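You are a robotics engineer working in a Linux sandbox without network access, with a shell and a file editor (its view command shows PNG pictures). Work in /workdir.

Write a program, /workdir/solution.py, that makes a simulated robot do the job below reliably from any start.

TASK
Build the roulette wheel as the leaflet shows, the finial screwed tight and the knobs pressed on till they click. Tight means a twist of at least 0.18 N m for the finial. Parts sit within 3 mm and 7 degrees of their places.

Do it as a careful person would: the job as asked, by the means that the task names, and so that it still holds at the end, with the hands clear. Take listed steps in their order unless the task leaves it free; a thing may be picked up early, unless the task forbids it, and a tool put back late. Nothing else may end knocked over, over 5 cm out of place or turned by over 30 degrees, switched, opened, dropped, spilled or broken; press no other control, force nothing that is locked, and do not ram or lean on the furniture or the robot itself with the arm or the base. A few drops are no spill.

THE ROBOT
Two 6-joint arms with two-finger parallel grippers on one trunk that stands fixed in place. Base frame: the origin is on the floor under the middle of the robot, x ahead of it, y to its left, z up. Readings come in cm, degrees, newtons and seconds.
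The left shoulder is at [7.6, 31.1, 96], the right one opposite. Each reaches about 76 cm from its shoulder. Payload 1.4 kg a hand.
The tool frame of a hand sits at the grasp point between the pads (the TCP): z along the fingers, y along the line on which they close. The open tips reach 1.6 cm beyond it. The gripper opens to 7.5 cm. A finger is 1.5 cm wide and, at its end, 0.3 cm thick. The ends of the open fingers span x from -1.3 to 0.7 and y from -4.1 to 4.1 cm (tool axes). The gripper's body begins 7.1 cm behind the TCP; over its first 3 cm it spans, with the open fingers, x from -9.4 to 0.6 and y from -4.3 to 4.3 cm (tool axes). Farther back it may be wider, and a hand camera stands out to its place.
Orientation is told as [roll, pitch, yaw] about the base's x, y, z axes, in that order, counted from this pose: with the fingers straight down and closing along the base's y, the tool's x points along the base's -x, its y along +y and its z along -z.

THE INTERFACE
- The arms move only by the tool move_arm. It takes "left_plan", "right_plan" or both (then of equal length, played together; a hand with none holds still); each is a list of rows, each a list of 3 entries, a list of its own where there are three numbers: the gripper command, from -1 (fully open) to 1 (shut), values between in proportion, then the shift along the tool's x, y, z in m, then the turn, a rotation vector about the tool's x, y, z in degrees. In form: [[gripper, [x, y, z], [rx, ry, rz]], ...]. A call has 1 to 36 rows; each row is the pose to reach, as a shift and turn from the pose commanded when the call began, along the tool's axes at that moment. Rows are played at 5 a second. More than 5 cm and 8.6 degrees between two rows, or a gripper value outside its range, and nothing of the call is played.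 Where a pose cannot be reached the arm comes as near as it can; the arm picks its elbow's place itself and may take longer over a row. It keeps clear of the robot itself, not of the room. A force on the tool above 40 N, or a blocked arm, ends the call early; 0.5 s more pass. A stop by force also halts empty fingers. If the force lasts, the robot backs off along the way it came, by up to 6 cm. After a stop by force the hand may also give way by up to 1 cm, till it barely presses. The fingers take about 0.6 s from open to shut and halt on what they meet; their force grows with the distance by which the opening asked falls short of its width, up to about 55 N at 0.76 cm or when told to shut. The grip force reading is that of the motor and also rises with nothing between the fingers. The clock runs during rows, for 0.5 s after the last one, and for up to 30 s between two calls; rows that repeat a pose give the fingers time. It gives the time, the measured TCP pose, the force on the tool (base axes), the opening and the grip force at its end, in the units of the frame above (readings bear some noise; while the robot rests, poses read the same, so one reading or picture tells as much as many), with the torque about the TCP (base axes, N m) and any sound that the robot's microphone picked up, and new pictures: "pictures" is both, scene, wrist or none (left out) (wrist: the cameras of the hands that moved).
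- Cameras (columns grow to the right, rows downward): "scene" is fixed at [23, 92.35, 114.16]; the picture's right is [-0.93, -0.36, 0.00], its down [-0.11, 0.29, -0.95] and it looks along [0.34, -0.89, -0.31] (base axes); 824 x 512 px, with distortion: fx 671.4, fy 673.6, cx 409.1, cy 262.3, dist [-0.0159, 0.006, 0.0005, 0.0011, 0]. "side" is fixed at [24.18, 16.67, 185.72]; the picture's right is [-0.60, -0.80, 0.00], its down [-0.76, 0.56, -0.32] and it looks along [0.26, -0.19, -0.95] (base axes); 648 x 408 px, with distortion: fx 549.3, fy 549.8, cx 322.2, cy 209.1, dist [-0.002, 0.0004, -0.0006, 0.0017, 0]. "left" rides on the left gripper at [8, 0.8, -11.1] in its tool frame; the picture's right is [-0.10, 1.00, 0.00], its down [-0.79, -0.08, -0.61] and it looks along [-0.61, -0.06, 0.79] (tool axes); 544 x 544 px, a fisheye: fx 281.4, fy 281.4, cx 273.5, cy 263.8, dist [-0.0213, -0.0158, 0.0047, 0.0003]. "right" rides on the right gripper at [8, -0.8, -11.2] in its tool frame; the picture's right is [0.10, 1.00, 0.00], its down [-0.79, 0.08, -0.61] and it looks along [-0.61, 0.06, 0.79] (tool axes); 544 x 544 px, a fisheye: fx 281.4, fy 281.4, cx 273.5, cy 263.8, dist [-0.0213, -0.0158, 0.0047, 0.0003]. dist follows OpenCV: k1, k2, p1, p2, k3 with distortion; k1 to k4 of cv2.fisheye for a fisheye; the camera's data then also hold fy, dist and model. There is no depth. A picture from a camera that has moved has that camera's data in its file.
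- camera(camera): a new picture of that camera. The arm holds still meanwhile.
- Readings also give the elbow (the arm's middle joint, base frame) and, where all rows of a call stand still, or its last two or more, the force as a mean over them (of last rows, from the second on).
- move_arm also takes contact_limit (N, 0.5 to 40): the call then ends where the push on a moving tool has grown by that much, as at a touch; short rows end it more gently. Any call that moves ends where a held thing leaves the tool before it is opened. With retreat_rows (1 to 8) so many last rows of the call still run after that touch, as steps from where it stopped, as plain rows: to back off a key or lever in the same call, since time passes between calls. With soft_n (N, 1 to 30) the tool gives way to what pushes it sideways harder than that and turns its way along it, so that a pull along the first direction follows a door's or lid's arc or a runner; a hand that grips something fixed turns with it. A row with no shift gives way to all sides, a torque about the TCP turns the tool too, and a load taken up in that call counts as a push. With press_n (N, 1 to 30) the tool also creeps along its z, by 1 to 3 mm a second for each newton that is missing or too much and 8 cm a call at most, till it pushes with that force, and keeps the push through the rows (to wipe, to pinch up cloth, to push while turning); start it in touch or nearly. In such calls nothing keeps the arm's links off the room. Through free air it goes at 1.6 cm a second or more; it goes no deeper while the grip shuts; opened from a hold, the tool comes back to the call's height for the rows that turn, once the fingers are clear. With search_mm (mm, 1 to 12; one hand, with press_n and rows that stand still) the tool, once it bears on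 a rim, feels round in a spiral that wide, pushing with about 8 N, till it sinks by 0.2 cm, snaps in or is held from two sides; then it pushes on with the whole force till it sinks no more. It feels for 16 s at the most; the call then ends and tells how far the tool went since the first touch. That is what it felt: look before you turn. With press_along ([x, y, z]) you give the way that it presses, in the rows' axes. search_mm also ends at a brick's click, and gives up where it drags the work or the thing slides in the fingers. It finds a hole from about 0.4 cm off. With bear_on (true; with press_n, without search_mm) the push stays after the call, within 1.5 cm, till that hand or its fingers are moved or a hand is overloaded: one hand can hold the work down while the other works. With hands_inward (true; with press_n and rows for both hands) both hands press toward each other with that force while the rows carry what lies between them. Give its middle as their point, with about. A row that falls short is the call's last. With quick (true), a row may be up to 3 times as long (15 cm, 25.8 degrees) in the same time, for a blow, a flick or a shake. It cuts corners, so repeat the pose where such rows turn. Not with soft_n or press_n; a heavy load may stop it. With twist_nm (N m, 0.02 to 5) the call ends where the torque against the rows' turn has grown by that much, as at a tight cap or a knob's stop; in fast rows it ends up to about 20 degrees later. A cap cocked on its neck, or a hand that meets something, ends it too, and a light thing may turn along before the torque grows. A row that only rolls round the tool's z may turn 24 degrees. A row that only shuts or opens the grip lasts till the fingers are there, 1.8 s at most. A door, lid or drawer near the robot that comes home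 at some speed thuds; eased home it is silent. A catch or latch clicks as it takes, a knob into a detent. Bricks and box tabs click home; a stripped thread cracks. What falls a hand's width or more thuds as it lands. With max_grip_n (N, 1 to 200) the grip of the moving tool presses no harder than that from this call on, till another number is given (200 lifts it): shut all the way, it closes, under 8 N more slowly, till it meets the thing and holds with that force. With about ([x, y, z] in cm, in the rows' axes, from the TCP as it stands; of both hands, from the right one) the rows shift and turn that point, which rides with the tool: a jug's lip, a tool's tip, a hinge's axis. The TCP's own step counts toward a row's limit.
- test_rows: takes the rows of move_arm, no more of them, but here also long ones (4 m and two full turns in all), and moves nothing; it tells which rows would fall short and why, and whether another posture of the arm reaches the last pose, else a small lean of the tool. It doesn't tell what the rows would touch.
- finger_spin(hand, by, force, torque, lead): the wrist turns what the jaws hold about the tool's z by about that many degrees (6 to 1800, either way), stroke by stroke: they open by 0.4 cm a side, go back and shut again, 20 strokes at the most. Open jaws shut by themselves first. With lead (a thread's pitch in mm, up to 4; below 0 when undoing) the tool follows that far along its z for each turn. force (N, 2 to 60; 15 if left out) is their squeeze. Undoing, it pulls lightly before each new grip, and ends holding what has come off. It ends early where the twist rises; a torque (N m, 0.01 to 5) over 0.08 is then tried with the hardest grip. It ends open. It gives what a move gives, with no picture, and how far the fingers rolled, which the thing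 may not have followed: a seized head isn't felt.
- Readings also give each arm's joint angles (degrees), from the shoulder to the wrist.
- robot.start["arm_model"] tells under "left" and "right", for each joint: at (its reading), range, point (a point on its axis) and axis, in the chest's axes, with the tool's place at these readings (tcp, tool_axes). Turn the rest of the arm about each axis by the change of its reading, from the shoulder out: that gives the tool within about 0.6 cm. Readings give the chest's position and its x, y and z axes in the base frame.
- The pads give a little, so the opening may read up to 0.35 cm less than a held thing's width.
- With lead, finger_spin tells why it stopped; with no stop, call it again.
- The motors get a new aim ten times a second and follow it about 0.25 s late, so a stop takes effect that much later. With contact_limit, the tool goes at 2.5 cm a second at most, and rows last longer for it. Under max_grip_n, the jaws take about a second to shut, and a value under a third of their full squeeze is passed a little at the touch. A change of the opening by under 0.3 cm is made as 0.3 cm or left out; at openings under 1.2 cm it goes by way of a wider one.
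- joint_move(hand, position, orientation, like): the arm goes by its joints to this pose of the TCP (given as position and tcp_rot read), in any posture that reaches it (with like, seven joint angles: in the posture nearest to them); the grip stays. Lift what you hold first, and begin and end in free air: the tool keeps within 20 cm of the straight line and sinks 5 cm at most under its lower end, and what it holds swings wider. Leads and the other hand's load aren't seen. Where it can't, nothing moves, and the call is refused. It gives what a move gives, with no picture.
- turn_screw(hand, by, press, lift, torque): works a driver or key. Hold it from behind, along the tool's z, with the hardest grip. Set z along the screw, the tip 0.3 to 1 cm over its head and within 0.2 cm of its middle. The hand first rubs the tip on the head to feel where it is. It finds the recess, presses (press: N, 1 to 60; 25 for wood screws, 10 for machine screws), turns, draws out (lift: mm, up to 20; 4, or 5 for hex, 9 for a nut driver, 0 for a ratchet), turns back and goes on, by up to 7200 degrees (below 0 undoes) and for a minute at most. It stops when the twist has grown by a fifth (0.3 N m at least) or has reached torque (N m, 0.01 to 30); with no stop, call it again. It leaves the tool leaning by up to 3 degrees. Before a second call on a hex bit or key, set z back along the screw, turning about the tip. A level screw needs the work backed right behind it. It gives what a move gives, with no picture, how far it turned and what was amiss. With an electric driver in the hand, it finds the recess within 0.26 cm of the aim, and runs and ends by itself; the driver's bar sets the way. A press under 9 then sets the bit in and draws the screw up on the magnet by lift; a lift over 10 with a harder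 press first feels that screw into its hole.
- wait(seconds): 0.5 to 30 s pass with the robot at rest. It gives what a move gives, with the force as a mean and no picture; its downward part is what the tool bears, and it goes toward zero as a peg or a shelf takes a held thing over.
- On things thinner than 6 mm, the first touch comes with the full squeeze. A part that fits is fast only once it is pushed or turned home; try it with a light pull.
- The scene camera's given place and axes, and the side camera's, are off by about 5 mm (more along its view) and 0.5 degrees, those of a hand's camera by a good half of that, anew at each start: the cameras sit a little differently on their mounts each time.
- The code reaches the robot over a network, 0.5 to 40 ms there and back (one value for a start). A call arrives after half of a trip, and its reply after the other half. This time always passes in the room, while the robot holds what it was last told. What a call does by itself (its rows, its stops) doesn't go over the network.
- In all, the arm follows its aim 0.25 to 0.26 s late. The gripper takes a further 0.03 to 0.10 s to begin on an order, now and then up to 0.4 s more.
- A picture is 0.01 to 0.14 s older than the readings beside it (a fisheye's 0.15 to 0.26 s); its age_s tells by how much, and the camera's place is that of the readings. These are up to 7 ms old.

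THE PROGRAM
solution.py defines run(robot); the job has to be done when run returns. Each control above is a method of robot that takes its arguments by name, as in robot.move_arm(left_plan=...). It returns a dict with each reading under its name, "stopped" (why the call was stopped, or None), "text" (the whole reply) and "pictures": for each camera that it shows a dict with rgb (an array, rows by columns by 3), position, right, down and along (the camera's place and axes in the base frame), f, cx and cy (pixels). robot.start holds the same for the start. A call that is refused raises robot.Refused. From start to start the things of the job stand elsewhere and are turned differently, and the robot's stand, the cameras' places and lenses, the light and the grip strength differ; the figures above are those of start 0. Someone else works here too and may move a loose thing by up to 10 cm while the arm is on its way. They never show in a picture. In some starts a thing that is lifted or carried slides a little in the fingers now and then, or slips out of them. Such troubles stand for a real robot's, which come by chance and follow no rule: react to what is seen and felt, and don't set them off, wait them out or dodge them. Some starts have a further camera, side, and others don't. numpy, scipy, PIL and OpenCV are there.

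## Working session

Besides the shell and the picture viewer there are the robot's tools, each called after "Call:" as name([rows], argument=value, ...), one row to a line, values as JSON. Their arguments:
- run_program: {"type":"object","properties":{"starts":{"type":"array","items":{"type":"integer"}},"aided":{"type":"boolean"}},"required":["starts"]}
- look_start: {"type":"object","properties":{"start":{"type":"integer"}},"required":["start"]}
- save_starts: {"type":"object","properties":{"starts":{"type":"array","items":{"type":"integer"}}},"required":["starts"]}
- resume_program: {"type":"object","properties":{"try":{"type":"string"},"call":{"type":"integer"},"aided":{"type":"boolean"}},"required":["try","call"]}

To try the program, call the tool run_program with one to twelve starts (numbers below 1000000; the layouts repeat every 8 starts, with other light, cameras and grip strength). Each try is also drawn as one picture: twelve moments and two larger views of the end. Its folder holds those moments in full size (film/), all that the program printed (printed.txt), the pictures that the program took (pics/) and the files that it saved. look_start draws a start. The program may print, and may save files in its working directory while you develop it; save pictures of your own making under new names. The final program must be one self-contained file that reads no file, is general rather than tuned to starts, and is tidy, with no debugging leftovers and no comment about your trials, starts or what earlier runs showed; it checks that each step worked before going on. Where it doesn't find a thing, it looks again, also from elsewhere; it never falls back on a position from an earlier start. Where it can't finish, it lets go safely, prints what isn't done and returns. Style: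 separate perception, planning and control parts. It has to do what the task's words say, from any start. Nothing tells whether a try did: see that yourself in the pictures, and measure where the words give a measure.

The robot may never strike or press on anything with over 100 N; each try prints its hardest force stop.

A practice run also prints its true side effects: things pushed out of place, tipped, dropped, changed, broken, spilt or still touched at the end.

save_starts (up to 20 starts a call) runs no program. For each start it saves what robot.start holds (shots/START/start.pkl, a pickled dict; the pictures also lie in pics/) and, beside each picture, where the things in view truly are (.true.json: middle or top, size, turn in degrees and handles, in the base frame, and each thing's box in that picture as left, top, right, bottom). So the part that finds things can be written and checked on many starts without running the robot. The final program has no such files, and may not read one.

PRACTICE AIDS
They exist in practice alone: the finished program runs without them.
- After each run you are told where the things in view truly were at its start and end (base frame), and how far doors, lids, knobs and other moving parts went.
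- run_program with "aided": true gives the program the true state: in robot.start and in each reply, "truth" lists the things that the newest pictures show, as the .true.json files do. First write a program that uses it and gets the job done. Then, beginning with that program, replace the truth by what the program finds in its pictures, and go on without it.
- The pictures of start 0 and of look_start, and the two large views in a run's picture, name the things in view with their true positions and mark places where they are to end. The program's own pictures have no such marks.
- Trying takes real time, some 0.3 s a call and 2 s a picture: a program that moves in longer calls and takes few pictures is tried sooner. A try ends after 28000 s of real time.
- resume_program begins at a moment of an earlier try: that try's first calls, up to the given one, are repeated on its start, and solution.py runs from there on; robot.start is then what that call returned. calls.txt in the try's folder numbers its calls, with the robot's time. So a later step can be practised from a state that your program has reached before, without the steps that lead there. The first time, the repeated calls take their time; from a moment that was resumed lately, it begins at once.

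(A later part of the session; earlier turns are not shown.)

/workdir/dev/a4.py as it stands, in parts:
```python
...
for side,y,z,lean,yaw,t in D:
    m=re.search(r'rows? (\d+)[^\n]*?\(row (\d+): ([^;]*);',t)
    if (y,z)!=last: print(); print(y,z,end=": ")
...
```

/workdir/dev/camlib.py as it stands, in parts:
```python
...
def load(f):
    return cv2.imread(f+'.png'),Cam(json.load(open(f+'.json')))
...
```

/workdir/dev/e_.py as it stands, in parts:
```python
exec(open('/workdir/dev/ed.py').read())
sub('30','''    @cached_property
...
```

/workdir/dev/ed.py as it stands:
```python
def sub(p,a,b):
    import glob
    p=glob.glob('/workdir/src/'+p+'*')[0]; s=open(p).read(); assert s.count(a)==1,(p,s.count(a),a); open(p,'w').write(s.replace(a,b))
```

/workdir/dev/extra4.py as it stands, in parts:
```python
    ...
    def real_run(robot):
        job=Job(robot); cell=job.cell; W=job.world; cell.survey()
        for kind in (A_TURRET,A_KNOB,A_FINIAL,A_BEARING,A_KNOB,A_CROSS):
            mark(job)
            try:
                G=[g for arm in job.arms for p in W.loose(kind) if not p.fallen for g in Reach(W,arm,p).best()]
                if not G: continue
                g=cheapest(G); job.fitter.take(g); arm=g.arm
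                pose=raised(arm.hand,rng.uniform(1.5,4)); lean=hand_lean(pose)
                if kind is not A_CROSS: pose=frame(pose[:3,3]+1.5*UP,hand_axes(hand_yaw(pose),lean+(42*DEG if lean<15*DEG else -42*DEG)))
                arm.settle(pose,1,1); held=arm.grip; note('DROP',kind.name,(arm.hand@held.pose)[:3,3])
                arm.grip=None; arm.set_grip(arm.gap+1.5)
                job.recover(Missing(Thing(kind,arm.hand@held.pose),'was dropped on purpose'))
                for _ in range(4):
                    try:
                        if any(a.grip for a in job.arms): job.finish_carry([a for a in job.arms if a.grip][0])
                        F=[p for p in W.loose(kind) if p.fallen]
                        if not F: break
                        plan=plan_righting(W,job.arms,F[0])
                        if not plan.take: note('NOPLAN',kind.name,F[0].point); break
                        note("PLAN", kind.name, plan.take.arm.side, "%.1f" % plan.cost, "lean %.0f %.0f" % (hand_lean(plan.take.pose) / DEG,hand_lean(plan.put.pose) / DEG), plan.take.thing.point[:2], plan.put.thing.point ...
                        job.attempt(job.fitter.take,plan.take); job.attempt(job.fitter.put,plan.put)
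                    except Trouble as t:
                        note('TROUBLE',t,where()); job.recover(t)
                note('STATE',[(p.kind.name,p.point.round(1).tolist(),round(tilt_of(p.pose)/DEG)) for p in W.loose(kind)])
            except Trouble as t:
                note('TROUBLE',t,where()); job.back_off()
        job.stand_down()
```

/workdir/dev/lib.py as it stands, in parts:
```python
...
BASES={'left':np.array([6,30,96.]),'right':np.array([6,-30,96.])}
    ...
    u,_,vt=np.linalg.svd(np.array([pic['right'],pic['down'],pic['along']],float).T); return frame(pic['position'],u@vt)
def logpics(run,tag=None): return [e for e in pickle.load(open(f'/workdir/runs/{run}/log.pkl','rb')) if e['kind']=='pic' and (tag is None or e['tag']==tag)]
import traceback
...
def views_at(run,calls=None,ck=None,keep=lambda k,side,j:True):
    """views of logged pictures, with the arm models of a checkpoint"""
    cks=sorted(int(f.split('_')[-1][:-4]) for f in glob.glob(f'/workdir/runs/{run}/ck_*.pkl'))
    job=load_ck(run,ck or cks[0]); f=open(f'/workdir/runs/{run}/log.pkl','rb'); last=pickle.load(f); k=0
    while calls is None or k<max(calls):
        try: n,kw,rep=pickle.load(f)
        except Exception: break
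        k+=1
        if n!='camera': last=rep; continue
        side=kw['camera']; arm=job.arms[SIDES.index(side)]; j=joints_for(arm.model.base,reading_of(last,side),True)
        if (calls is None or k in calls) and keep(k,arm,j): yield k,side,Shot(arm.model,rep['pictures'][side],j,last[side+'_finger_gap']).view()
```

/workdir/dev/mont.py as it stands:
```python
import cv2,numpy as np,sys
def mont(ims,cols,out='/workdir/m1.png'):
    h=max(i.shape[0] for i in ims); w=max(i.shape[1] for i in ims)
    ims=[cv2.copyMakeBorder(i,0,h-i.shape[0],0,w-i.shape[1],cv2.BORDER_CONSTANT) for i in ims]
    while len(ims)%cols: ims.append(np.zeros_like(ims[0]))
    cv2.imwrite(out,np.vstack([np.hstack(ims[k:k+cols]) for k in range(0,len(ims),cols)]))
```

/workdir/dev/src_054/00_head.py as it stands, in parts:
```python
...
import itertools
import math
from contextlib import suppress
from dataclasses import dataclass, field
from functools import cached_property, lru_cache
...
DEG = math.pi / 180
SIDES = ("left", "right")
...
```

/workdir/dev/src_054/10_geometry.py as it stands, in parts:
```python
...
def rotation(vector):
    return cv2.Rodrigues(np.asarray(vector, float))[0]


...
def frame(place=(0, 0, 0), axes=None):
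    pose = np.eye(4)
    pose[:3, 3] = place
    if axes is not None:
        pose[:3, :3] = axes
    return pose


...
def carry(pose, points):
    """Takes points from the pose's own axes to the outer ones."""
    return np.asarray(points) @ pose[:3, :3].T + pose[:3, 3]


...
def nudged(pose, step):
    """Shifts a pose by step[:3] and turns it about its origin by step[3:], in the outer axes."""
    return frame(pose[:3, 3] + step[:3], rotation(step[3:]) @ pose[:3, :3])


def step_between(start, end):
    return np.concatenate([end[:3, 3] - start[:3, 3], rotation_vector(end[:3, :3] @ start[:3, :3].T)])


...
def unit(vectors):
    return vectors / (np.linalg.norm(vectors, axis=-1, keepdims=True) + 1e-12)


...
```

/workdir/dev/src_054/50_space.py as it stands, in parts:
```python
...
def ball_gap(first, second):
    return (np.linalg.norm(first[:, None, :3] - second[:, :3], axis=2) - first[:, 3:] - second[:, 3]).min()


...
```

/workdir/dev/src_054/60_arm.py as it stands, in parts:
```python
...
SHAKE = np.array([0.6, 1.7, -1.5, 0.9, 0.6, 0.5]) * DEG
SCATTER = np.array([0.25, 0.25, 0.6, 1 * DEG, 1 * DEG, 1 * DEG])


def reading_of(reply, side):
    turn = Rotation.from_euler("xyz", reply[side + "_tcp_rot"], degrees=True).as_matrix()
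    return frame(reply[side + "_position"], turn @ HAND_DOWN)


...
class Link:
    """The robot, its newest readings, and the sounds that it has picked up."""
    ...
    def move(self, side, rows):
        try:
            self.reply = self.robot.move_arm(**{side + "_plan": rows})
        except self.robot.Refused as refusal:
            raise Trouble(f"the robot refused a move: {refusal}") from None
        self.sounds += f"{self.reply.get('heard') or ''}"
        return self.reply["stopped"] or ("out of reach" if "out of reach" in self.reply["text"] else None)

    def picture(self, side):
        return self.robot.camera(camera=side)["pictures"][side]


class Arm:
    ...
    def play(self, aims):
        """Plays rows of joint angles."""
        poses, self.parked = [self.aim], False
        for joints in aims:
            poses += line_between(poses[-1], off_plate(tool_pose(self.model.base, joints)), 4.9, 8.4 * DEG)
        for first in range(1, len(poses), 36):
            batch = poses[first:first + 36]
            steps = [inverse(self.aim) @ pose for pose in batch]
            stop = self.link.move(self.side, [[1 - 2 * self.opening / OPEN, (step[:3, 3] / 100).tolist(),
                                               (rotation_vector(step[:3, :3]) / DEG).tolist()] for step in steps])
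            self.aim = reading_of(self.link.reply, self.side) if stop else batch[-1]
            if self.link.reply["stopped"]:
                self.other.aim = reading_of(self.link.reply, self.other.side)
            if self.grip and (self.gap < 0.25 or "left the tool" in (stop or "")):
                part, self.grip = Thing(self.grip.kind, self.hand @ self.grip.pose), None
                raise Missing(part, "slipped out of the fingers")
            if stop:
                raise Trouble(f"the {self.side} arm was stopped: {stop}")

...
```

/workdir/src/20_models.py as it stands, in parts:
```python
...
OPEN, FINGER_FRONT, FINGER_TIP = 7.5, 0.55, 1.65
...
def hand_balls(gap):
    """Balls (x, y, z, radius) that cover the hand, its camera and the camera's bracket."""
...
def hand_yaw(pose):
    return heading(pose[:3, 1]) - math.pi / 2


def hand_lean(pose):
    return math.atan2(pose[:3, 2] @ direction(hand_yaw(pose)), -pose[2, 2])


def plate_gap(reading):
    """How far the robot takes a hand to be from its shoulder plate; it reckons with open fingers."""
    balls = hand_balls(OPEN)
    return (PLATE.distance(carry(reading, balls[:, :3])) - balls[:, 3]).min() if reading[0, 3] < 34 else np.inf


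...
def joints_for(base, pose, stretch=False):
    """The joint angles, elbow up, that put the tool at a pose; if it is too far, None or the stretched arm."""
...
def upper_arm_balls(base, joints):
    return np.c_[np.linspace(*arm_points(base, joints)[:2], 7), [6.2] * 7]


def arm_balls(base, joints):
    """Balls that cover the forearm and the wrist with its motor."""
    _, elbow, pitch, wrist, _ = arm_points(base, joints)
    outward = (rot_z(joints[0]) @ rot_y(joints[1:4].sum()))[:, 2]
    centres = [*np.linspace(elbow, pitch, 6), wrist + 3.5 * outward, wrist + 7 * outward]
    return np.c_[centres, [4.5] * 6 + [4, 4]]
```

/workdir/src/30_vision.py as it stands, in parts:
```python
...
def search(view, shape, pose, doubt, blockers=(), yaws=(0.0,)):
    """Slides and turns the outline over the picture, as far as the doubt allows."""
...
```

```bash
cd /workdir; cat src/53_wheel.py; grep -nE "TROUBLE|SHORT|STOPPED|stroke (l|r)|shift|spin|braking|twists" runs/058_start247/notes.txt | cut -c1-300
```

```text
# ---- moving the bowl -------------------------------------------------------------------

RIM_OPENING, WORKING_REACH, HELPING_REACH, CLEAR_OF_PLATE = 4.5, 52.5, 69.0, 25.5


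def rim_pose(bowl, bearing, way):
    """The hand astride the bowl's rim at a bearing, facing one way or the other along it."""
    axes = rotation(19 * DEG * np.cross(UP, direction(bearing))) @ hand_axes(bearing + way * 90 * DEG)
    return frame(bowl[:3, 3] + 14.1 * direction(bearing) + 4.4 * UP - axes @ (0, 0, FINGER_TIP), axes)


@dataclass
class Shift:
    """An arm takes the rim at a bearing and brings the bowl to a goal."""
    arm: "Arm"
    bearing: float
    way: int
    goal: np.ndarray


def slots_awkwardness(arm, seats):
    """For a pose of the bowl: how many of some slots would be too far or too near for an arm, and by how much."""
    def awkwardness(bowl):
        total = 0.0
        for seat in seats:
            pose = bowl @ seat.place
            out = min(length((pose[:3, 3] - hand_axes(yaw_of(pose) + turn, 22 * DEG) @ HAND_OFFSET - arm.model.base)[:2])
                      for turn in (0, math.pi))
            excess = max(0, out - 47, CLEAR_OF_PLATE - pose[0, 3])
            total += min(excess, 1) + 0.1 * excess
        return total
    return awkwardness


def middle_awkwardness(worker):
    """For a pose of the bowl: how much too far its middle would be for a working arm and for its helper."""
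    def awkwardness(bowl):
        near, far = (length((bowl[:3, 3] - arm.model.base)[:2]) for arm in (worker, worker.other))
        return max(0, near - WORKING_REACH + 3) + 0.7 * max(0, far - HELPING_REACH + 6)
    return awkwardness


def crowding(part, worker):
    """For a pose of the bowl: how much too near it would be to a part, or too far for the arms."""
    return lambda bowl: max(0, 25 - apart(part.pose, bowl)) + 0.5 * middle_awkwardness(worker)(bowl)


def middle_is_handy(world, arms):
    near, far = sorted(length((world.bowl.point - arm.model.base)[:2]) for arm in arms)
    return near < WORKING_REACH and far < HELPING_REACH


def bowl_places(world):
    """Where the bowl can be slid to in a straight line, staying on the table and clear of all else."""
    steps = np.array([(x, y, 0) for x in np.arange(-12, 12.1, 1) for y in np.arange(-12, 12.1, 1) if x * x + y * y < 150])
    ways = world.bowl.point + steps[:, None] * np.array([0, 0.35, 0.7, 1])[:, None]
    others = [thing for thing in world.things if thing.root is not world.bowl]
    rooms = [thing.kind.shape.distance(localise(thing.pose, ways + 0.5 * UP)) - 15.2 - (3 if thing.kind.width else 2)
             for thing in others] + [ways[..., 0] - 32.5]
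    clear = np.all([room >= np.minimum(0, room[:, :1] - 0.1) for room in rooms], axis=(0, 2))
    ring = ring_edge(14.0, 0, 4)[:, :3]
    return ways[clear & (world.table.carries(ways[:, -1:] + ring).all(axis=1) | ~steps.any(axis=1)), -1]


def plan_shift(world, arms, awkwardness, turns):
    """One stroke on the rim that makes the bowl's pose as little awkward as can be; None if none helps."""
    start = world.bowl.pose
    goals = [(awkwardness(goal) + 0.08 * apart(goal, start) + 0.1 * abs(turn), goal)
             for place in bowl_places(world) for turn in turns for goal in [upright(place, yaw_of(start) + turn)]]
    goals = sorted((item for item in goals if item[0] < awkwardness(start) - 0.3), key=lambda item: item[0])
    holds = []
    for arm in arms:
        before, during = (Space(world, arm, world.bowl, without) for without in ([world.bowl], world.wheel))
        for bearing, way in itertools.product(np.arange(0, 360, 7.5) * DEG, (-1, 1)):
            pose = rim_pose(start, bearing, way)
            if min(before.room(raised(pose, rise), RIM_OPENING, reserve=4 * DEG) for rise in (0, 3)) > 0.15:
                holds.append((during, bearing, way, inverse(start) @ pose))
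    for _, goal in goals[:600]:
        found = []
        for space, bearing, way, hold in holds:
            if joints_for(space.model.base, goal @ hold) is not None:
                path = [pose @ hold for pose in line_between(start, goal, 4, 20 * DEG)][::-1] + [raised(goal @ hold, 3)]
                if all(space.room(pose, RIM_OPENING, reserve=4 * DEG) > 0.8 for pose in path):
                    joints = np.array([space.joints(pose) for pose in (path[0], start @ hold)])
                    found.append((np.minimum(joints - JOINT_LOW, JOINT_HIGH - joints).min(), Shift(space.arm, bearing, way, goal)))
        if found:
            return max(found, key=lambda item: item[0])[1]
    return None


# ---- turning the finial ----------------------------------------------------------------

BRAKE_RADIUS = 7.3


@dataclass
class Stroke:
    """A clockwise turn of a hand round the finial, from the yaw first down to last."""
    arm: "Arm"
    lean: float
    first: float
    last: float

    @property
    def span(self):
        return self.first - self.last


def free_yaws(world, arm, finial, lean):
    """The longest run of yaws, from high to low, at which an arm can hold the finial."""
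    space, runs = Space(world, arm, finial, without=[finial]), [[]]
    for yaw in heading(finial.point - arm.model.base) + np.arange(100, -101, -10) * DEG:
        pose = grasp_pose(A_FINIAL, finial.pose, yaw, lean)
        if space.room(pose, A_FINIAL.opening, reserve=4 * DEG) > 0.1 and space.joints(raised(pose, 2.5), 2 * DEG) is not None:
            runs[-1].append(yaw)
        else:
            runs.append([])
    return max(runs, key=len)


def plan_stroke(world, arms, finial, wanted):
    """The stroke that comes nearest to a wanted span, with the hand as upright as may be."""
    found = []
    for arm, lean in itertools.product(arms, LEANS[:8]):
        yaws = free_yaws(world, arm, finial, lean)
        if len(yaws) > 2:
            span, middle = min(wanted, yaws[0] - yaws[-1]), (yaws[0] + yaws[-1]) / 2
            far = length((finial.point - arm.model.base)[:2])
            found.append((span / wanted - 0.25 * lean_cost(lean) - 0.01 * far,
                          Stroke(arm, lean, middle + span / 2, middle - span / 2)))
    if not found:
        raise Trouble("no arm can turn the finial")
    return max(found, key=lambda item: item[0])[1]


def plan_spin(world, arms):
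    """How far to spin the rotor clockwise so that an empty pin faces the nearer arm; 0 if there is no need."""
    arm = min(arms, key=lambda arm: length(world.bowl.point - arm.model.base))
    seats = world.open_seats(A_KNOB)
    if any(grasp.cost < 2 for seat in seats for grasp in Reach(world, arm, seat).best()):
        return 0.0
    facing = heading(arm.model.base - world.bowl.point)
    angle = min((heading(seat.point - world.bowl.point) - facing + 25 * DEG) % (2 * math.pi) for seat in seats) - 25 * DEG
    return angle if angle > 25 * DEG else 0.0


def rotor_tipped(rotor, toward, angle=ROTOR_PLAY):
    """How the rotor and all on it move when it is pressed down at a point off its middle."""
    out = direction(heading(toward - rotor.point))
    pivot = rotor.point + ROTOR_PIVOT * out
    return frame(pivot, rotation(angle * np.cross(UP, out))) @ frame(-pivot)


@dataclass
class Brake:
    """The helper's shut finger tips on a point of the rotor's rim, and the stroke that clears them."""
    pose: np.ndarray
    point: np.ndarray
    strength: float
    stroke: Stroke


def plan_brakes(world, stroke, finial):
    """Ways for the other hand to hold the rotor still while the finial is tightened, the best first."""
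    worker, helper, rotor, span = stroke.arm, stroke.arm.other, finial.on, 5
    space, sunk = Space(world, helper, rotor), Space(world, helper, rotor, without=[rotor])
    yaws = free_yaws(world, worker, finial, stroke.lean)
    span = min(span, len(yaws) - 1)
    sweep = [body_balls(worker.model, worker.model.joints(grasp_pose(A_FINIAL, finial.pose, yaw, stroke.lean)), OPEN)
             for yaw in yaws]
    tips = np.array([(x, y, FINGER_TIP) for x in (finger_slant(FINGER_TIP), FINGER_FRONT) for y in (-0.33, 0.33)])
    found = []
    for swing, roll, lean in itertools.product((0, -25, 25, -50, 50), (-90, -45, 0, 45, 90), range(5, 46, 5)):
        out = direction(heading(helper.model.base - rotor.point) + swing * DEG)
        point = rotor.point + BRAKE_RADIUS * out + 1.4 * UP
        axes = hand_axes(heading(point - helper.model.base), lean * DEG) @ rot_z(roll * DEG)
        pose = frame(point - axes @ tips[np.argsort(tips @ axes[2])[:2]].mean(axis=0), axes)
        if min(space.room(raised(pose, rise), 0, reserve=3.5 * DEG) for rise in (0.7, 3)) > 0.4 and \
                sunk.room(shifted(pose, 0.6 * out - 0.7 * UP), 0) > 0.2:
            balls = body_balls(helper.model, helper.model.joints(pose), OPEN)
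            gaps = [ball_gap(balls, other) for other in sweep]
            gap, first = max((min(min(gaps[k:k + span + 1]), 4) - 0.01 * abs(2 * k + span + 1 - len(yaws)), k)
                             for k in range(len(yaws) - span))
            if gap > 0.8:
                strength = helper.model.strength(pose, point)
                found.append((min(strength, 14) + 0.8 * gap - 0.02 * lean,
                              Brake(pose, point, strength, Stroke(worker, stroke.lean, yaws[first], yaws[first + span]))))
    return [brake for _, brake in sorted(found, key=lambda item: -item[0])]
225:[380 521s] stroke right 10.00 62.34 -67.66
252:[503 753s] braking 8.66 [-0.26  0.58 -1.21  1.48  0.62 -0.02]
256:[522 782s] twists 0.06 [0.   0.06 0.09 0.09 0.17 0.14 0.21 0.18 0.18 0.18 0.17]
257:[525 786s] SHORT right hand out of reach, approached as far as the arm can: row 4 (row 4: the arm would meet the other arm; short by 0.0 cm and 6.0 degrees)
258:[526 786s] SHORT left hand out of reach, approached as far as the arm can: row 1 (row 1: the arm would meet the other arm; short by 1.4 cm and 2.0 degrees)
259:[526 786s] TROUBLE the left arm was stopped: out of reach play:2327 <press:2361 <tighten:2851 <screw:3042 <advance:2969
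260:[530 792s] SHORT left hand out of reach, approached as far as the arm can: row 4 (row 4: the arm would meet the other arm; short by 0.7 cm and 0.0 degrees)
262:[550 829s] braking 7.82 [-0.8   1.38 -1.06  2.93 -0.57 -0.11]
266:[566 853s] twists 0.06 [0.   0.12 0.15 0.17 0.27 0.24 0.29 0.34]
```

```bash
cd /workdir; sed -n 297,366p runs/058_start245/notes.txt | cut -c1-200; sed -n 250,268p runs/058_start245/notes.txt | cut -c1-200
```

```text
[756 1088s] PLAN knob right 0.0 lean 10 yaws 48 4 [30.37 -2.8 ] [ 27.79 -28.64  85.14]
[759 1091s] see knob 0.97 1.00 [ 0.26  0.48 -0.2   0.07  0.02  0.  ]
[761 1093s] see knob 0.95 1.00 [0.09 0.03 0.01 0.1  0.02 0.02]
[763 1094s] see knob 0.96 1.00 [-0.03  0.08 -0.    0.   -0.04 -0.02]
[764 1095s] closed knob 1.39 [ 0.07 -0.02  0.07]
[766 1097s] held 0.87 0.48 [-0.08  0.01 -0.01  0.06 -0.65 -0.01]
[769 1101s] held 0.98 0.48 [-0.05  0.   -0.1   0.09  1.06 -0.02]
[769 1101s] see cross 0.91 0.46 [-0.04 -0.01  0.    0.16 -0.26 -0.35]
[771 1104s] held 0.98 0.48 [-0.04  0.01 -0.1   0.17  1.28 -0.03]
[771 1104s] see cross 0.91 0.34 [-0.    0.   -0.02 -0.03  0.04  0.05]
[773 1107s] enter knob 0.33 [0.16 0.04] 1
[774 1109s] entered knob -0.08 [0.19 0.02] 1
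[775 1111s] press 3 45.68 [-0.01 -0.   -0.13 -0.01  0.37 -0.09] 
[776 1112s] press 6 45.68 [-0.29 -0.02 -0.25  0.17 -2.03 -0.07] 
[777 1114s] press 9 45.68 [-0.6  -0.06 -0.42  0.46 -4.72 -0.02] 
[778 1116s] press 13 45.68 [-0.64 -0.05 -0.47  0.35 -4.42 -0.05] 
[779 1117s] press 16 45.68 [-0.69 -0.1  -0.5   0.45 -4.52 -0.12] 
[780 1118s] SHORT right hand out of reach, approached as far as the arm can: row 3 (row 3: the arm would meet the robot's body; short by 0.4 cm and 1.0 degrees)
[780 1118s] TROUBLE the right arm was stopped: out of reach play:2327 <press:2361 <click_on:2734 <seat:2692 <put:2654
[795 1139s] held 0.98 0.45 [-0.06 -0.01 -0.07  0.25  0.56 -0.05]
[795 1139s] see cross 0.85 0.74 [ 0.08  0.09  0.    0.03 -0.17  0.51]
[802 1148s] held 0.98 0.48 [-0.04  0.   -0.11  0.05  1.14 -0.01]
[802 1148s] see cross 0.86 0.64 [ 0.03  0.02 -0.02 -0.09  0.03 -0.09]
[809 1157s] entered knob 0.07 [-1.22 -0.04] 1
[810 1158s] press 3 35.78 [-1.65 -0.12 -0.6  -0.32  3.68  0.2 ] 
[811 1159s] press 6 35.78 [-2.29  0.15 -1.01 -2.5   4.27  0.29] 
[812 1159s] press 9 35.78 [-3.02  0.11 -1.6  -5.67  5.94  0.27] 
[813 1160s] press 13 35.78 [-3.67 -0.08 -2.05 -6.26  7.54  0.31] 
[814 1161s] press 16 35.78 [-4.4  -0.36 -2.33 -6.88  8.82  0.23] 
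[815 1162s] press 19 35.78 [-4.76 -0.47 -2.61 -7.16  9.99  0.28] 
[816 1163s] press 22 35.78 [-5.45 -0.74 -2.92 -7.71 11.39  0.33] 
[817 1164s] press 25 35.78 [-6.07 -0.97 -3.25 -8.32 12.98  0.48] 
[819 1166s] TROUBLE a knob does not click on click_on:2739 <seat:2692 <put:2654 <attempt:2994 <finish_carry:3008
[834 1184s] held 0.98 0.48 [-0.05  0.01 -0.09 -0.09  1.    0.02]
[834 1184s] see cross 0.91 0.71 [-0.04 -0.04  0.03  0.27  0.04  0.3 ]
[841 1194s] held 0.99 0.45 [-0.05  0.   -0.09 -0.05  0.92  0.01]
[841 1194s] see cross 0.85 0.65 [ 0.05 -0.06  0.    0.07  0.04 -0.12]
[848 1203s] entered knob 0.06 [-1.11 -0.05] 1
[849 1204s] press 3 36.17 [-1.72  0.13 -0.63  0.23  3.55 -0.07] 
[850 1205s] press 6 36.17 [-2.14 -0.19 -0.98  2.18  4.75 -0.3 ] 
[851 1206s] press 9 36.17 [-2.75 -0.36 -1.58  5.1   6.52 -0.19] 
[852 1207s] press 13 36.17 [-3.5  -0.29 -2.03  5.31  8.41 -0.06] 
[853 1208s] press 16 36.17 [-4.16 -0.18 -2.46  5.62 10.18 -0.02] 
[854 1209s] press 19 36.17 [-4.72 -0.08 -2.72  5.96 11.35 -0.05] 
[855 1209s] press 22 36.17 [-5.24  0.02 -2.96  6.12 12.53 -0.2 ] 
[856 1210s] press 25 36.17 [-5.83  0.06 -3.24  6.26 13.82 -0.15] 
[858 1212s] TROUBLE a knob does not click on click_on:2739 <seat:2692 <put:2654 <attempt:2994 <finish_carry:3008
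[873 1235s] held 0.84 0.48 [-0.09  0.01 -0.01  0.08 -0.68 -0.01]
[880 1245s] set down knob [-2.31  0.18 -0.3 ] 1.84
[896 1260s] cross [0.88 0.88 0.88 0.88] [ -0.07   0.12  -0.01  -0.18   0.13 -14.34]
[896 1262s] PLAN knob right 0.0 lean 10 yaws 46 3 [29.69 -5.82] [ 36.83 -28.59  85.12]
[904 1269s] see knob 0.98 1.00 [-1.32  0.48 -0.07  0.07  0.07  0.  ]
[911 1276s] see knob 0.97 0.50 [-0.03 -0.12  0.24  0.03 -0.04 -0.  ]
[918 1282s] see knob 0.63 0.39 [ 0.02 -0.04  0.03  0.02  0.03  0.  ]
[919 1283s] closed knob 0.00 [-2.4   0.05 -0.03]
[928 1291s] see knob 0.95 0.88 [ 0.63  0.56 -0.22  0.01 -0.   -0.  ]
[935 1297s] see knob 0.98 0.64 [ 0.05 -0.    0.    0.01  0.    0.  ]
[942 1305s] see knob 0.65 0.34 [ 0.03 -0.03 -0.01  0.02  0.01 -0.  ]
[943 1305s] closed knob 0.00 [-2.24 -0.41  0.04]
[952 1313s] see knob 0.99 0.90 [0.71 0.06 0.03 0.02 0.04 0.  ]
[959 1321s] see knob 0.96 0.69 [ 0.    0.02  0.04  0.03  0.   -0.  ]
[966 1328s] see knob 0.73 0.39 [ 0.    0.   -0.02 -0.   -0.01 -0.  ]
[967 1328s] closed knob 0.00 [-2.04 -0.34 -0.01]
[974 1334s] TROUBLE the knob is not where it was take:2625 <attempt:2994 <fetch:2988 <advance:2971 <build:2953
[994 1352s] SHORT right hand out of reach, approached as far as the arm can: row 6 (row 6: the arm would meet the robot's body; short by 1.4 cm and 0.0 degrees)
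[994 1352s] no shot the right arm was stopped: out of reach
[1000 1359s] marks [[30.48, -4.82, 74.76, 0.93], [34.48, -14.57, 79.92, 0.42], [44.23, -21.82, 79.72, 0.35], [37.48, -16.32, 78.92, 0.32], [41.23, -19.57, 78.82, 0.25]]
[1000 1360s] stray knob [30.48 -4.82 74.76] 4 0.96 [30.41 -4.98 74.68] 0.27 [0.96 0.96 0.95 0.95 0.67 0.7  0.64 0.61]
[1009 1372s] stray knob [30.41 -4.98 74.76] 4 0.95 [30.41 -4.88 74.93] 2.02 [0.94 0.95 0.94 0.93 0.7  0.7  0.71 0.65]
[1012 1377s] cross [0.87 0.87 0.87 0.87] [-0.05  0.02  0.    0.32  0.19  0.29]
[493 744s] stroke 0.07 2.48 [-0.02  0.07 -0.72 -0.25 -0.06  0.95]
[498 754s] stroke 0.08 2.48 [-0.08  0.02 -0.69 -0.29  0.04  1.13]
[503 762s] stroke 0.08 2.44 [-0.   -0.04 -0.62 -0.69 -0.02  0.92]
[511 774s] see rotor 0.92 0.61 [-0.37 -0.35 -0.14 -0.01  0.68  0.  ]
[514 777s] SHORT left hand out of reach, approached as far as the arm can: row 3 (row 3: the arm would meet the robot's body; short by 0.4 cm and 1.0 degrees)
[514 777s] TROUBLE the left arm was stopped: out of reach play:2327 <press:2361 <tighten:2843 <screw:3042 <advance:2969
[529 792s] see rotor 0.93 0.64 [-0.37 -0.36 -0.2   0.06  0.75  0.  ]
[536 802s] SHORT left hand out of reach, approached as far as the arm can: row 4 (row 4: the arm would meet the robot's body; short by 0.7 cm and 1.0 degrees)
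[536 802s] TROUBLE the left arm was stopped: out of reach play:2327 <press:2361 <tighten:2843 <screw:3042 <advance:2969
[538 805s] shift left 97.50 -1 [0. 5. 0. 0. 0. 0.]
[543 810s] see bowl 0.81 0.76 [-0.44 -0.2  -0.19 -0.08  0.49  0.07]
[554 824s] bowl [0.54 0.4  0.1  0.3  0.5  2.1 ]
[554 824s] shift left 97.50 -1 [0. 1. 0. 0. 0. 0.]
[559 829s] see bowl 0.81 0.77 [-0.05 -0.21 -0.17 -0.22  0.45 -0.03]
[572 844s] bowl [0.29 0.24 0.08 0.23 0.51 1.67]
[572 844s] shift left 97.50 -1 [0. 1. 0. 0. 0. 0.]
[577 849s] see bowl 0.79 0.77 [-0.04 -0.15 -0.15 -0.16  0.39  0.08]
[591 865s] bowl [0.22 0.33 0.1  0.39 0.47 1.71]
[591 865s] shift left 97.50 -1 [0. 1. 0. 0. 0. 0.]
```

```bash
cd /workdir; grep -h "SHORT" runs/04[6-9]*/notes.txt runs/05*/notes.txt | sed -E 's/^\[[0-9]+ [0-9]+s\] //; s/row [0-9]+//g; s/; short by.*//' | sort | uniq -c; grep -l "robot's body" runs/04[6-9]*/notes.txt runs/05*/notes.txt; cat dev/tail.py | head -70
```

```text
      5 SHORT left hand out of reach, approached as far as the arm can:  (: the arm would meet the other arm
      6 SHORT left hand out of reach, approached as far as the arm can:  (: the arm would meet the robot's body
      1 SHORT right hand out of reach, approached as far as the arm can:  (: joint 4 at its end (1 is at the shoulder)
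      1 SHORT right hand out of reach, approached as far as the arm can:  (: the arm would meet the other arm
      3 SHORT right hand out of reach, approached as far as the arm can:  (: the arm would meet the robot's body
runs/046_start143/notes.txt
runs/057_start225/notes.txt
runs/057_start227/notes.txt
runs/057_start228/notes.txt
runs/058_start245/notes.txt

# ---------------- dev harness ----------------
import pickle, os, time, traceback, copy, sys, glob
np.set_printoptions(precision=2,suppress=True,linewidth=200)
LOG=[]; T0=time.time(); BASE=[0]; SHOTLOG=[]
def note(*a,quiet=False):
    s=' '.join(('%.2f'%x if isinstance(x,float) else str(x)) for x in a)
    with open('quiet.txt' if quiet else 'notes.txt','a') as f: f.write('[%d %.0fs] '%(BASE[0]+len(LOG),time.time()-T0)+s+'\n')
def where(): return ' <'.join('%s:%d'%(f.name,f.lineno) for f in traceback.extract_tb(sys.exc_info()[2])[::-1][:5])
class Recorder:
    def __init__(s,robot): s._r=robot; s.start=robot.start; s.Refused=robot.Refused
    def __getattr__(s,name):
        if name.startswith('_'): raise AttributeError(name)
        f=getattr(s._r,name)
        def call(**kw):
            try: rep=f(**kw)
            except s.Refused as e: note('REFUSED',e); raise
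            keep={k:v for k,v in rep.items() if k not in('scene','side','left','right')}
            LOG.append(name)
            with open('log.pkl','ab') as g: pickle.dump((name,kw,keep),g)
            if rep.get('stopped'): note('STOPPED',name,rep['stopped'])
            if rep.get('heard'): note('HEARD',rep['heard'])
            for l in rep['text'].split('\n'):
                if 'out of reach' in l: note('SHORT',l[:200])
            return rep
        return call
def named():
    N={id(v):k for k,v in globals().items() if isinstance(v,(Shape,Lathe,Convex,Kind)) or (isinstance(v,type) and v.__module__==__name__)}
    return N
def mark(job):
    N=named(); N[id(type(job))]='Job'
    class Pick(pickle.Pickler):
        def persistent_id(s,o): return 'robot' if isinstance(o,Recorder) else N.get(id(o))
    n=BASE[0]+len(LOG); T=job.world.table; keep=T.points; T.points=None
    with open('ck_%d.pkl'%n,'wb') as f: Pick(f).dump(job)
    T.points=keep
def restore(path,robot):
    class U(pickle.Unpickler):
        def persistent_load(s,k): return robot if k=='robot' else globals()[k]
    job=U(open(path,'rb')).load(); T=job.world.table; T.points=T.place(np.dstack(np.meshgrid(*map(np.arange,T.SIZE)))); return job
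real_run=run
def run(robot):
    r=Recorder(robot); pickle.dump(robot.start,open('log.pkl','wb'))
    try:
        if robot.start.get('time',0)>0.5 and RESUME:
            t=robot.start['time']; path=[p for p in RESUME if abs(restore('../'+p,r).cell.link.reply['time']-t)<1.5 or len(RESUME)==1][0]
            job=restore('../'+path,r); BASE[0]=int(path.split('_')[-1][:-4]); keep=Job
            globals()['Job']=lambda robot:job; job.MOST_SETBACKS=job.setbacks+MORE
            if 'main' in globals(): return main(job)
        else: Job.MOST_SETBACKS=MORE
        real_run(r); note('END')
    except Exception: note(traceback.format_exc()); print(traceback.format_exc()[-600:])
RESUME=[]; MORE=10
def keep_dev(world,views,point,kind):
    N=named()
    class Pick(pickle.Pickler):
        def persistent_id(s,o): return N.get(id(o))
    V=[copy.copy(v) for v in views]
    for v in V:
        for k in ('tones','edge_maps','oddness'): v.__dict__.pop(k,None)
    T=world.table; keep=T.points; T.points=None
    with open('seek_%d.pkl'%(BASE[0]+len(LOG)),'wb') as f: Pick(f).dump((world,V,point,kind))
    T.points=keep
def drops(plan):
    """plan: {kind name: [fraction of the carry, or None, for each carry of that kind]}"""
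    real=Cell.travel; done=[]
    def travel(self,arm,pose,floor=0.0):
        g=arm.grip
        if g and not any(g is d for d in done) and not g.home.fallen and plan.get(g.kind.name):
            done.append(g); f=plan[g.kind.name].pop(0)
```

```bash
cd /workdir/dev; cat > t41.py <<'EOF'
exec(open('lib.py').read())
def calls(run):
    f=open(f'/workdir/runs/{run}/log.pkl','rb'); yield 0,'start',{},pickle.load(f); k=0
    while True:
        try: n,kw,rep=pickle.load(f)
        except Exception: return
        k+=1; yield k,n,kw,rep
run=sys.argv[1]; show=list(map(int,sys.argv[2:]))
aim={}
for k,n,kw,rep in calls(run):
    if k==0: aim={s:reading_of(rep,s) for s in SIDES}; continue
    if n!='move_arm': continue
    side=list(kw)[0].split('_')[0]; rows=kw[side+'_plan']
    poses=[aim[side]@frame(np.array(r[1])*100,rotation(np.array(r[2])*DEG)) for r in rows]
    short='out of reach' in rep['text']
    if short or rep['stopped']:
        print(k,rep['text'].split('\n')[0:3], {x:rep[x] for x in rep if x not in ('text','pictures') and not x.startswith(('left_','right_','chest'))})
        import re
        m=re.search(r'row (\d+)',rep['text']); i=int(m.group(1))-1
        print('  rows',len(rows),'row pose - reading',step_between(reading_of(rep,side),poses[i])/np.repeat([1,DEG],3),'plate gaps',[round(plate_gap(p),2) for p in poses[max(0,i-2):i+1]],poses[i][:3,3],hand_yaw(poses[i])/DEG,hand_lean(poses[i])/DEG)
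        aim[side]=poses[i] if short else reading_of(rep,side)
        if rep['stopped']: aim={s:reading_of(rep,s) for s in SIDES}
        follow=4
    else:
        aim[side]=poses[-1]
        if 'follow' in globals() and follow>0 or k in show:
            follow-=1; print('   ',k,side,len(rows),'aim - reading',step_between(reading_of(rep,side),aim[side])/np.repeat([1,DEG],3))
EOF
python t41.py 058_start245 801 808 903 917 | cut -c1-420
```

```text
514 ['time: 1164.3', 'left_position: [28.14, -25.2, 79.64]', 'left_tcp_rot: [-37.0, -0.2, 22.5]'] {'stopped': None, 'time': 1164.3, 'left hand out of reach, approached as far as the arm can': "row 3 (row 3: the arm would meet the robot's body; short by 0.4 cm and 1.0 degrees)", "left joints allow a turn about the tool's z of": [0.0, -30.0]}
  rows 7 row pose - reading [ 0.15  1.6  -2.75  4.52  0.89  0.44] plate gaps [np.float64(0.33), np.float64(0.36), np.float64(0.33)] [ 28.29 -23.6   76.89] 22.167810872767536 1.5801878710505868
    515 left 3 aim - reading [ 0.13  1.6  -2.78  4.52  0.89  0.44]
    516 left 14 aim - reading [ 0.14 -0.01 -0.33  0.33 -0.03 -0.01]
    517 left 13 aim - reading [ 0.14 -0.07  0.06  0.01 -0.16 -0.04]
    518 left 12 aim - reading [ 0.13  0.01  0.15  0.25 -0.17 -0.13]
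536 ['time: 1223.3', 'left_position: [28.19, -25.05, 79.83]', 'left_tcp_rot: [-37.5, -0.9, 23.0]'] {'stopped': None, 'time': 1223.3, 'left hand out of reach, approached as far as the arm can': "row 4 (row 4: the arm would meet the robot's body; short by 0.7 cm and 1.0 degrees)", "left joints allow a turn about the tool's z of": [0.0, -30.0]}
  rows 7 row pose - reading [ 0.11  1.28 -2.85  3.76  1.    0.18] plate gaps [np.float64(0.57), np.float64(0.06), np.float64(0.2)] [ 28.3  -23.77  76.98] 22.13162744824471 2.094530054939204
    537 left 3 aim - reading [ 0.11  1.27 -2.84  3.76  1.    0.18]
    538 left 14 aim - reading [ 0.24  0.17 -0.5   0.8  -0.13  0.35]
    539 left 6 aim - reading [ 0.53  0.35 -1.14  1.61  0.27  0.05]
    540 left 12 aim - reading [ 0.23  0.31 -0.92  1.3   0.33  0.25]
698 ['time: 1629.3', 'left_position: [28.05, -21.76, 79.6]', 'left_tcp_rot: [-37.7, -0.2, 23.8]'] {'stopped': None, 'time': 1629.3, 'left hand out of reach, approached as far as the arm can': "row 1 (row 1: the arm would meet the robot's body; short by 0.5 cm and 1.0 degrees)", "left joints allow a turn about the tool's z of": [0.0, -30.0]}
  rows 7 row pose - reading [-0.11  1.61 -2.84  5.    1.25  0.4 ] plate gaps [np.float64(-0.11)] [ 27.94 -20.15  76.76] 23.443198479096612 1.5321876055406614
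    699 left 3 aim - reading [-0.11  1.61 -2.85  5.    1.25  0.4 ]
    700 left 14 aim - reading [ 0.24  0.32 -0.84  1.49 -0.14  0.19]
    701 left 28 aim - reading [-0.18  0.63 -2.03  2.81  0.48 -0.08]
    702 left 12 aim - reading [ 0.31  0.15 -0.88  1.26  0.    0.32]
780 ['time: 1794.9', 'left_position: [29.93, 49.09, 100.98]', 'left_tcp_rot: [2.7, -8.2, 38.7]'] {'stopped': None, 'time': 1794.9, 'right hand out of reach, approached as far as the arm can': "row 3 (row 3: the arm would meet the robot's body; short by 0.4 cm and 1.0 degrees)", "right joints allow a turn about the tool's z of": [130.0, -130.0]}
  rows 7 row pose - reading [-2.63 -0.23 -1.71 -0.38  5.96  0.4 ] plate gaps [np.float64(6.77), np.float64(6.73), np.float64(6.69)] [ 24.51 -29.14  84.15] 1.628794578638532 9.337781818726045
    781 right 3 aim - reading [-2.61 -0.22 -1.7  -0.48  5.91  0.38]
    782 right 14 aim - reading [-0.33 -0.11 -0.18 -0.21  0.84  0.1 ]
    783 right 13 aim - reading [-0.41 -0.24 -0.25 -0.14  0.94 -0.12]
    784 right 12 aim - reading [-0.25 -0.2  -0.23 -0.07  0.74  0.01]
    801 right 12 aim - reading [-0.31 -0.16 -0.23 -0.21  0.75  0.26]
    808 right 12 aim - reading [-0.38 -0.2  -0.25 -0.31  0.83  0.12]
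    903 right 13 aim - reading [-0.39  0.04 -0.28 -0.07  0.76  0.07]
    917 right 13 aim - reading [-0.49 -0.21 -0.19  0.05  0.79  0.03]
994 ['time: 2351.0', 'left_position: [29.87, 48.99, 101.14]', 'left_tcp_rot: [2.4, -8.4, 39.0]'] {'stopped': None, 'time': 2351.0, 'right hand out of reach, approached as far as the arm can': "row 6 (row 6: the arm would meet the robot's body; short by 1.4 cm and 0.0 degrees)", "right joints allow a turn about the tool's z of": [120.0, 0.0]}
  rows 7 row pose - reading [-0.32 -0.21 -1.18  0.14  0.52  0.14] plate gaps [np.float64(1.5), np.float64(0.15), np.float64(-0.39)] [20.04 -0.08 82.9 ] 59.69781614406996 -3.2664710524709117
    995 right 7 aim - reading [-0.6  -0.48 -2.32 -1.06  1.61  0.21]
    996 right 12 aim - reading [-0.55 -0.09 -1.82  0.01  0.94  0.11]
    998 right 7 aim - reading [-0.85 -0.28 -2.67 -0.61  1.96 -0.2 ]
    999 right 12 aim - reading [-0.43 -0.03 -1.92  0.01  0.81 -0.  ]
```

```bash
cd /workdir; grep -h "SHORT" runs/0[45]*/notes.txt | sed -E 's/^\[[0-9]+ [0-9]+s\] //; s/[0-9]+(\.[0-9])?/N/g' | sort | uniq -c; python - <<'EOF'
exec(open('/workdir/dev/ed.py').read())
sub('00','import math\n','import math\nimport re\n')
sub('60','''    def picture(self, side):''','''    def aim_after(self, side, poses):
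        """The pose at which the robot is left aiming once it has played some poses, or has fallen short of one."""
        reading, short = reading_of(self.reply, side), SHORTFALL.search(self.reply["text"])
        if self.reply["stopped"] or not short:
            return reading if self.reply["stopped"] else poses[-1]
        pose, shortfalls = poses[int(short[1]) - 1], (float(short[2]), float(short[3]) * DEG)
        back = step_between(pose, reading).reshape(2, 3)
        return nudged(pose, (unit(back) * np.minimum(np.linalg.norm(back, axis=1), shortfalls)[:, None]).ravel())

    def picture(self, side):''')
sub('60','''SCATTER = np.array([0.25, 0.25, 0.6, 1 * DEG, 1 * DEG, 1 * DEG])
''','''SCATTER = np.array([0.25, 0.25, 0.6, 1 * DEG, 1 * DEG, 1 * DEG])
SHORTFALL = re.compile(r"out of reach.*?row (\\d+).*?short by ([\\d.]+) cm and ([\\d.]+) degrees")
''')
sub('60','''            self.aim = reading_of(self.link.reply, self.side) if stop else batch[-1]
''','''            self.aim = self.link.aim_after(self.side, batch)
''')
EOF
grep -n "strength" src/*.py
```

```text
      6 SHORT left hand out of reach, approached as far as the arm can: row N (row N: the arm would meet the other arm; short by N cm and N degrees)
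      6 SHORT left hand out of reach, approached as far as the arm can: row N (row N: the arm would meet the robot's body; short by N cm and N degrees)
      3 SHORT right hand out of reach, approached as far as the arm can: row N (row N: joint N at its end (N is at the shoulder); short by N cm and N degrees)
      1 SHORT right hand out of reach, approached as far as the arm can: row N (row N: the arm would meet the other arm; short by N cm and N degrees)
     22 SHORT right hand out of reach, approached as far as the arm can: row N (row N: the arm would meet the robot's body; short by N cm and N degrees)
src/30_vision.py:85:        strength = size / (size + 0.05 ** 2)
src/30_vision.py:86:        strength *= np.sqrt(size / cv2.dilate(size, np.ones((5, 5), np.uint8)))
src/30_vision.py:88:        return np.array([np.uint8(255 * strength * np.maximum((uneven * math.cos(a) + skew * math.sin(a)) / size, 0) ** 3)
src/30_vision.py:118:        """The offsets and strengths of the four strongest edges along each normal."""
src/30_vision.py:126:        strength = np.linalg.norm(slope, axis=2) * ((slope * steps[:, None]).sum(axis=2) >= 0)
src/30_vision.py:127:        before, peak, after = strength[:, :-2], strength[:, 1:-1], strength[:, 2:]
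src/30_vision.py:214:        offsets, strengths = view.crossings(outline.pixels, outline.normals, outline.rows[:, 6:], reach)
src/30_vision.py:215:        trust = strengths ** 2.5 / (strengths ** 2 + 0.05 ** 2) / np.sqrt(strengths.max(axis=1, keepdims=True) + 1e-9)
src/35_calibration.py:41:    def strength(self, pose, point):
src/52_grasps.py:121:            strength = model.strength(pose, point)
src/52_grasps.py:122:            cost += max(0, 28 - strength) / 4 if strength > KNOB_PUSH else np.inf
src/53_wheel.py:159:    strength: float
src/53_wheel.py:185:                strength = helper.model.strength(pose, point)
src/53_wheel.py:186:                found.append((min(strength, 14) + 0.8 * gap - 0.02 * lean,
src/53_wheel.py:187:                              Brake(pose, point, strength, Stroke(worker, stroke.lean, yaws[first], yaws[first + span]))))
src/60_arm.py:21:    """Adds to rows of joint angles a to-and-fro whose strength runs from first to last."""
src/60_arm.py:22:    strengths = np.linspace(first, last, len(aims))
src/60_arm.py:23:    return [aim + SHAKE * strength * (-1) ** k for k, (aim, strength) in enumerate(zip(aims, strengths))]
src/80_fitter.py:166:        strength, link.sounds = arm.model.strength(pose, seat.point), ""
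src/80_fitter.py:168:            if "snap" not in link.sounds and force < strength + 3:
src/80_fitter.py:170:                arm.press(tipped @ pose, -min(force, strength) * tipped[:3, 2], carry(tipped, seat.point))
src/80_fitter.py:171:                note("press", force, strength, step_between(pose, arm.hand) / np.repeat([1, DEG], 3), link.sounds)
src/85_turner.py:80:        forces = np.linspace(0, min(brake.strength, 14), 5)
```

```bash
cd /workdir/dev; cat > t42.py <<'EOF'
exec(open('lib.py').read())
def calls(run):
    f=open(f'/workdir/runs/{run}/log.pkl','rb'); yield 0,'start',{},pickle.load(f); k=0
    while True:
        try: n,kw,rep=pickle.load(f)
        except Exception: return
        k+=1; yield k,n,kw,rep
def reck(side,pose):
    j=joints_for(BASES[side],pose,True); h=hand_balls(OPEN)
    return j,np.c_[carry(pose,h[:,:3]),h[:,3]],arm_balls(BASES[side],j)
class L: pass
for run in sys.argv[1:]:
  least=[9,9,9]
  for k,n,kw,rep in calls(run):
    if k==0: aim={s:reading_of(rep,s) for s in SIDES}; continue
    if n!='move_arm': continue
    side=list(kw)[0].split('_')[0]; rows=kw[side+'_plan']; other=SIDES[1-SIDES.index(side)]
    poses=[aim[side]@frame(np.array(r[1])*100,rotation(np.array(r[2])*DEG)) for r in rows]
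    m=SHORTFALL.search(rep['text'])
    def gaps(p):
        j,h,a=reck(side,p); j2,h2,a2=reck(other,aim[other])
        return np.array([plate_gap(p),ball_gap(h,np.vstack([upper_arm_balls(BASES[side],j),upper_arm_balls(BASES[other],np.zeros(6))])),ball_gap(np.vstack([h,a]),np.vstack([h2,a2]))])
    if m:
        p=poses[int(m[1])-1]; print(run,k,side,m[0].split(': ')[-1],gaps(p),p[:3,3],'%.0f %.0f'%(hand_yaw(p)/DEG,hand_lean(p)/DEG))
    elif not rep['stopped']: least=np.minimum(least,np.min([gaps(p) for p in poses[::3]],axis=0))
    l=L(); l.reply=rep; aim[side]=Link.aim_after(l,side,poses)
    if rep['stopped']: aim[other]=reading_of(rep,other)
  print(run,'least passed',least)
EOF
python t42.py 058_start245 058_start247 058_start242 058_start243 046_start143 057_start225 057_start227 057_start228 $(cd ../runs; grep -l "other arm" 04[6-9]*/notes.txt 05[0-7]*/notes.txt | xargs -r -n1 dirname)
```

```text
058_start245 514 left the arm would meet the robot's body; short by 0.4 cm and 1.0 degrees [ 0.33  8.31 22.32] [ 28.29 -23.6   76.89] 22 2
058_start245 536 left the arm would meet the robot's body; short by 0.7 cm and 1.0 degrees [ 0.22  8.04 22.44] [ 28.28 -23.97  77.33] 22 2
058_start245 698 left the arm would meet the robot's body; short by 0.5 cm and 1.0 degrees [ 0.05  9.45 25.67] [ 27.9  -20.64  77.63] 24 1
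058_start245 780 right the arm would meet the robot's body; short by 0.4 cm and 1.0 degrees [ 6.69 -0.89 55.01] [ 24.51 -29.14  84.15] 2 9
058_start245 994 right the arm would meet the robot's body; short by 1.4 cm and 0.0 degrees [-0.05 12.79 26.95] [20.43 -0.05 83.07] 60 -3
058_start245 least passed [-1.18 -0.88  2.35]
058_start247 525 right the arm would meet the other arm; short by 0.0 cm and 6.0 degrees [  inf 10.99  1.02] [ 34.2  -30.2   87.08] 41 7
058_start247 526 left the arm would meet the other arm; short by 1.4 cm and 2.0 degrees [  inf 14.51 -0.08] [ 34.84 -21.03  74.89] 30 -1
058_start247 530 left the arm would meet the other arm; short by 0.7 cm and 0.0 degrees [  inf 12.95 -0.29] [ 35.59 -22.05  79.95] 30 -1
058_start247 least passed [ 0.31  1.31 -0.27]
058_start242 least passed [0.58 3.41 1.4 ]
058_start243 least passed [0.43 0.51 2.76]
046_start143 292 right the arm would meet the robot's body; short by 0.6 cm and 1.0 degrees [ 1.63 16.59 36.5 ] [25.66 -5.55 78.94] -214 12
046_start143 least passed [0.73 1.37 1.59]
057_start225 130 left the arm would meet the robot's body; short by 0.6 cm and 5.0 degrees [ 0.76  6.   55.73] [31.91 35.26 81.7 ] 13 43
057_start225 least passed [1.01 3.33 9.  ]
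057_start227 197 left the arm would meet the robot's body; short by 2.8 cm and 1.0 degrees [-2.79 14.19 33.67] [22.33  2.45 79.6 ] -30 34
057_start227 least passed [0.3  4.31 9.  ]
057_start228 172 left the arm would meet the robot's body; short by 0.8 cm and 7.0 degrees [ 0.31  5.03 55.37] [27.16 32.31 80.98] 50 36
057_start228 least passed [0.32 4.3  9.  ]
046_start146 701 left the arm would meet the other arm; short by 0.8 cm and 1.0 degrees [  inf 12.75  0.61] [ 34.51 -21.31  78.62] 31 -2
046_start146 least passed [ 0.35  1.43 -0.42]
051_start154 577 left the arm would meet the other arm; short by 0.9 cm and 1.0 degrees [  inf 14.86 -0.25] [ 37.44 -22.34  78.33] 32 -1
051_start154 580 left the arm would meet the other arm; short by 0.8 cm and 0.0 degrees [  inf 15.24 -0.  ] [ 38.07 -22.03  78.76] 32 -0
051_start154 least passed [0.57 3.48 0.16]
```

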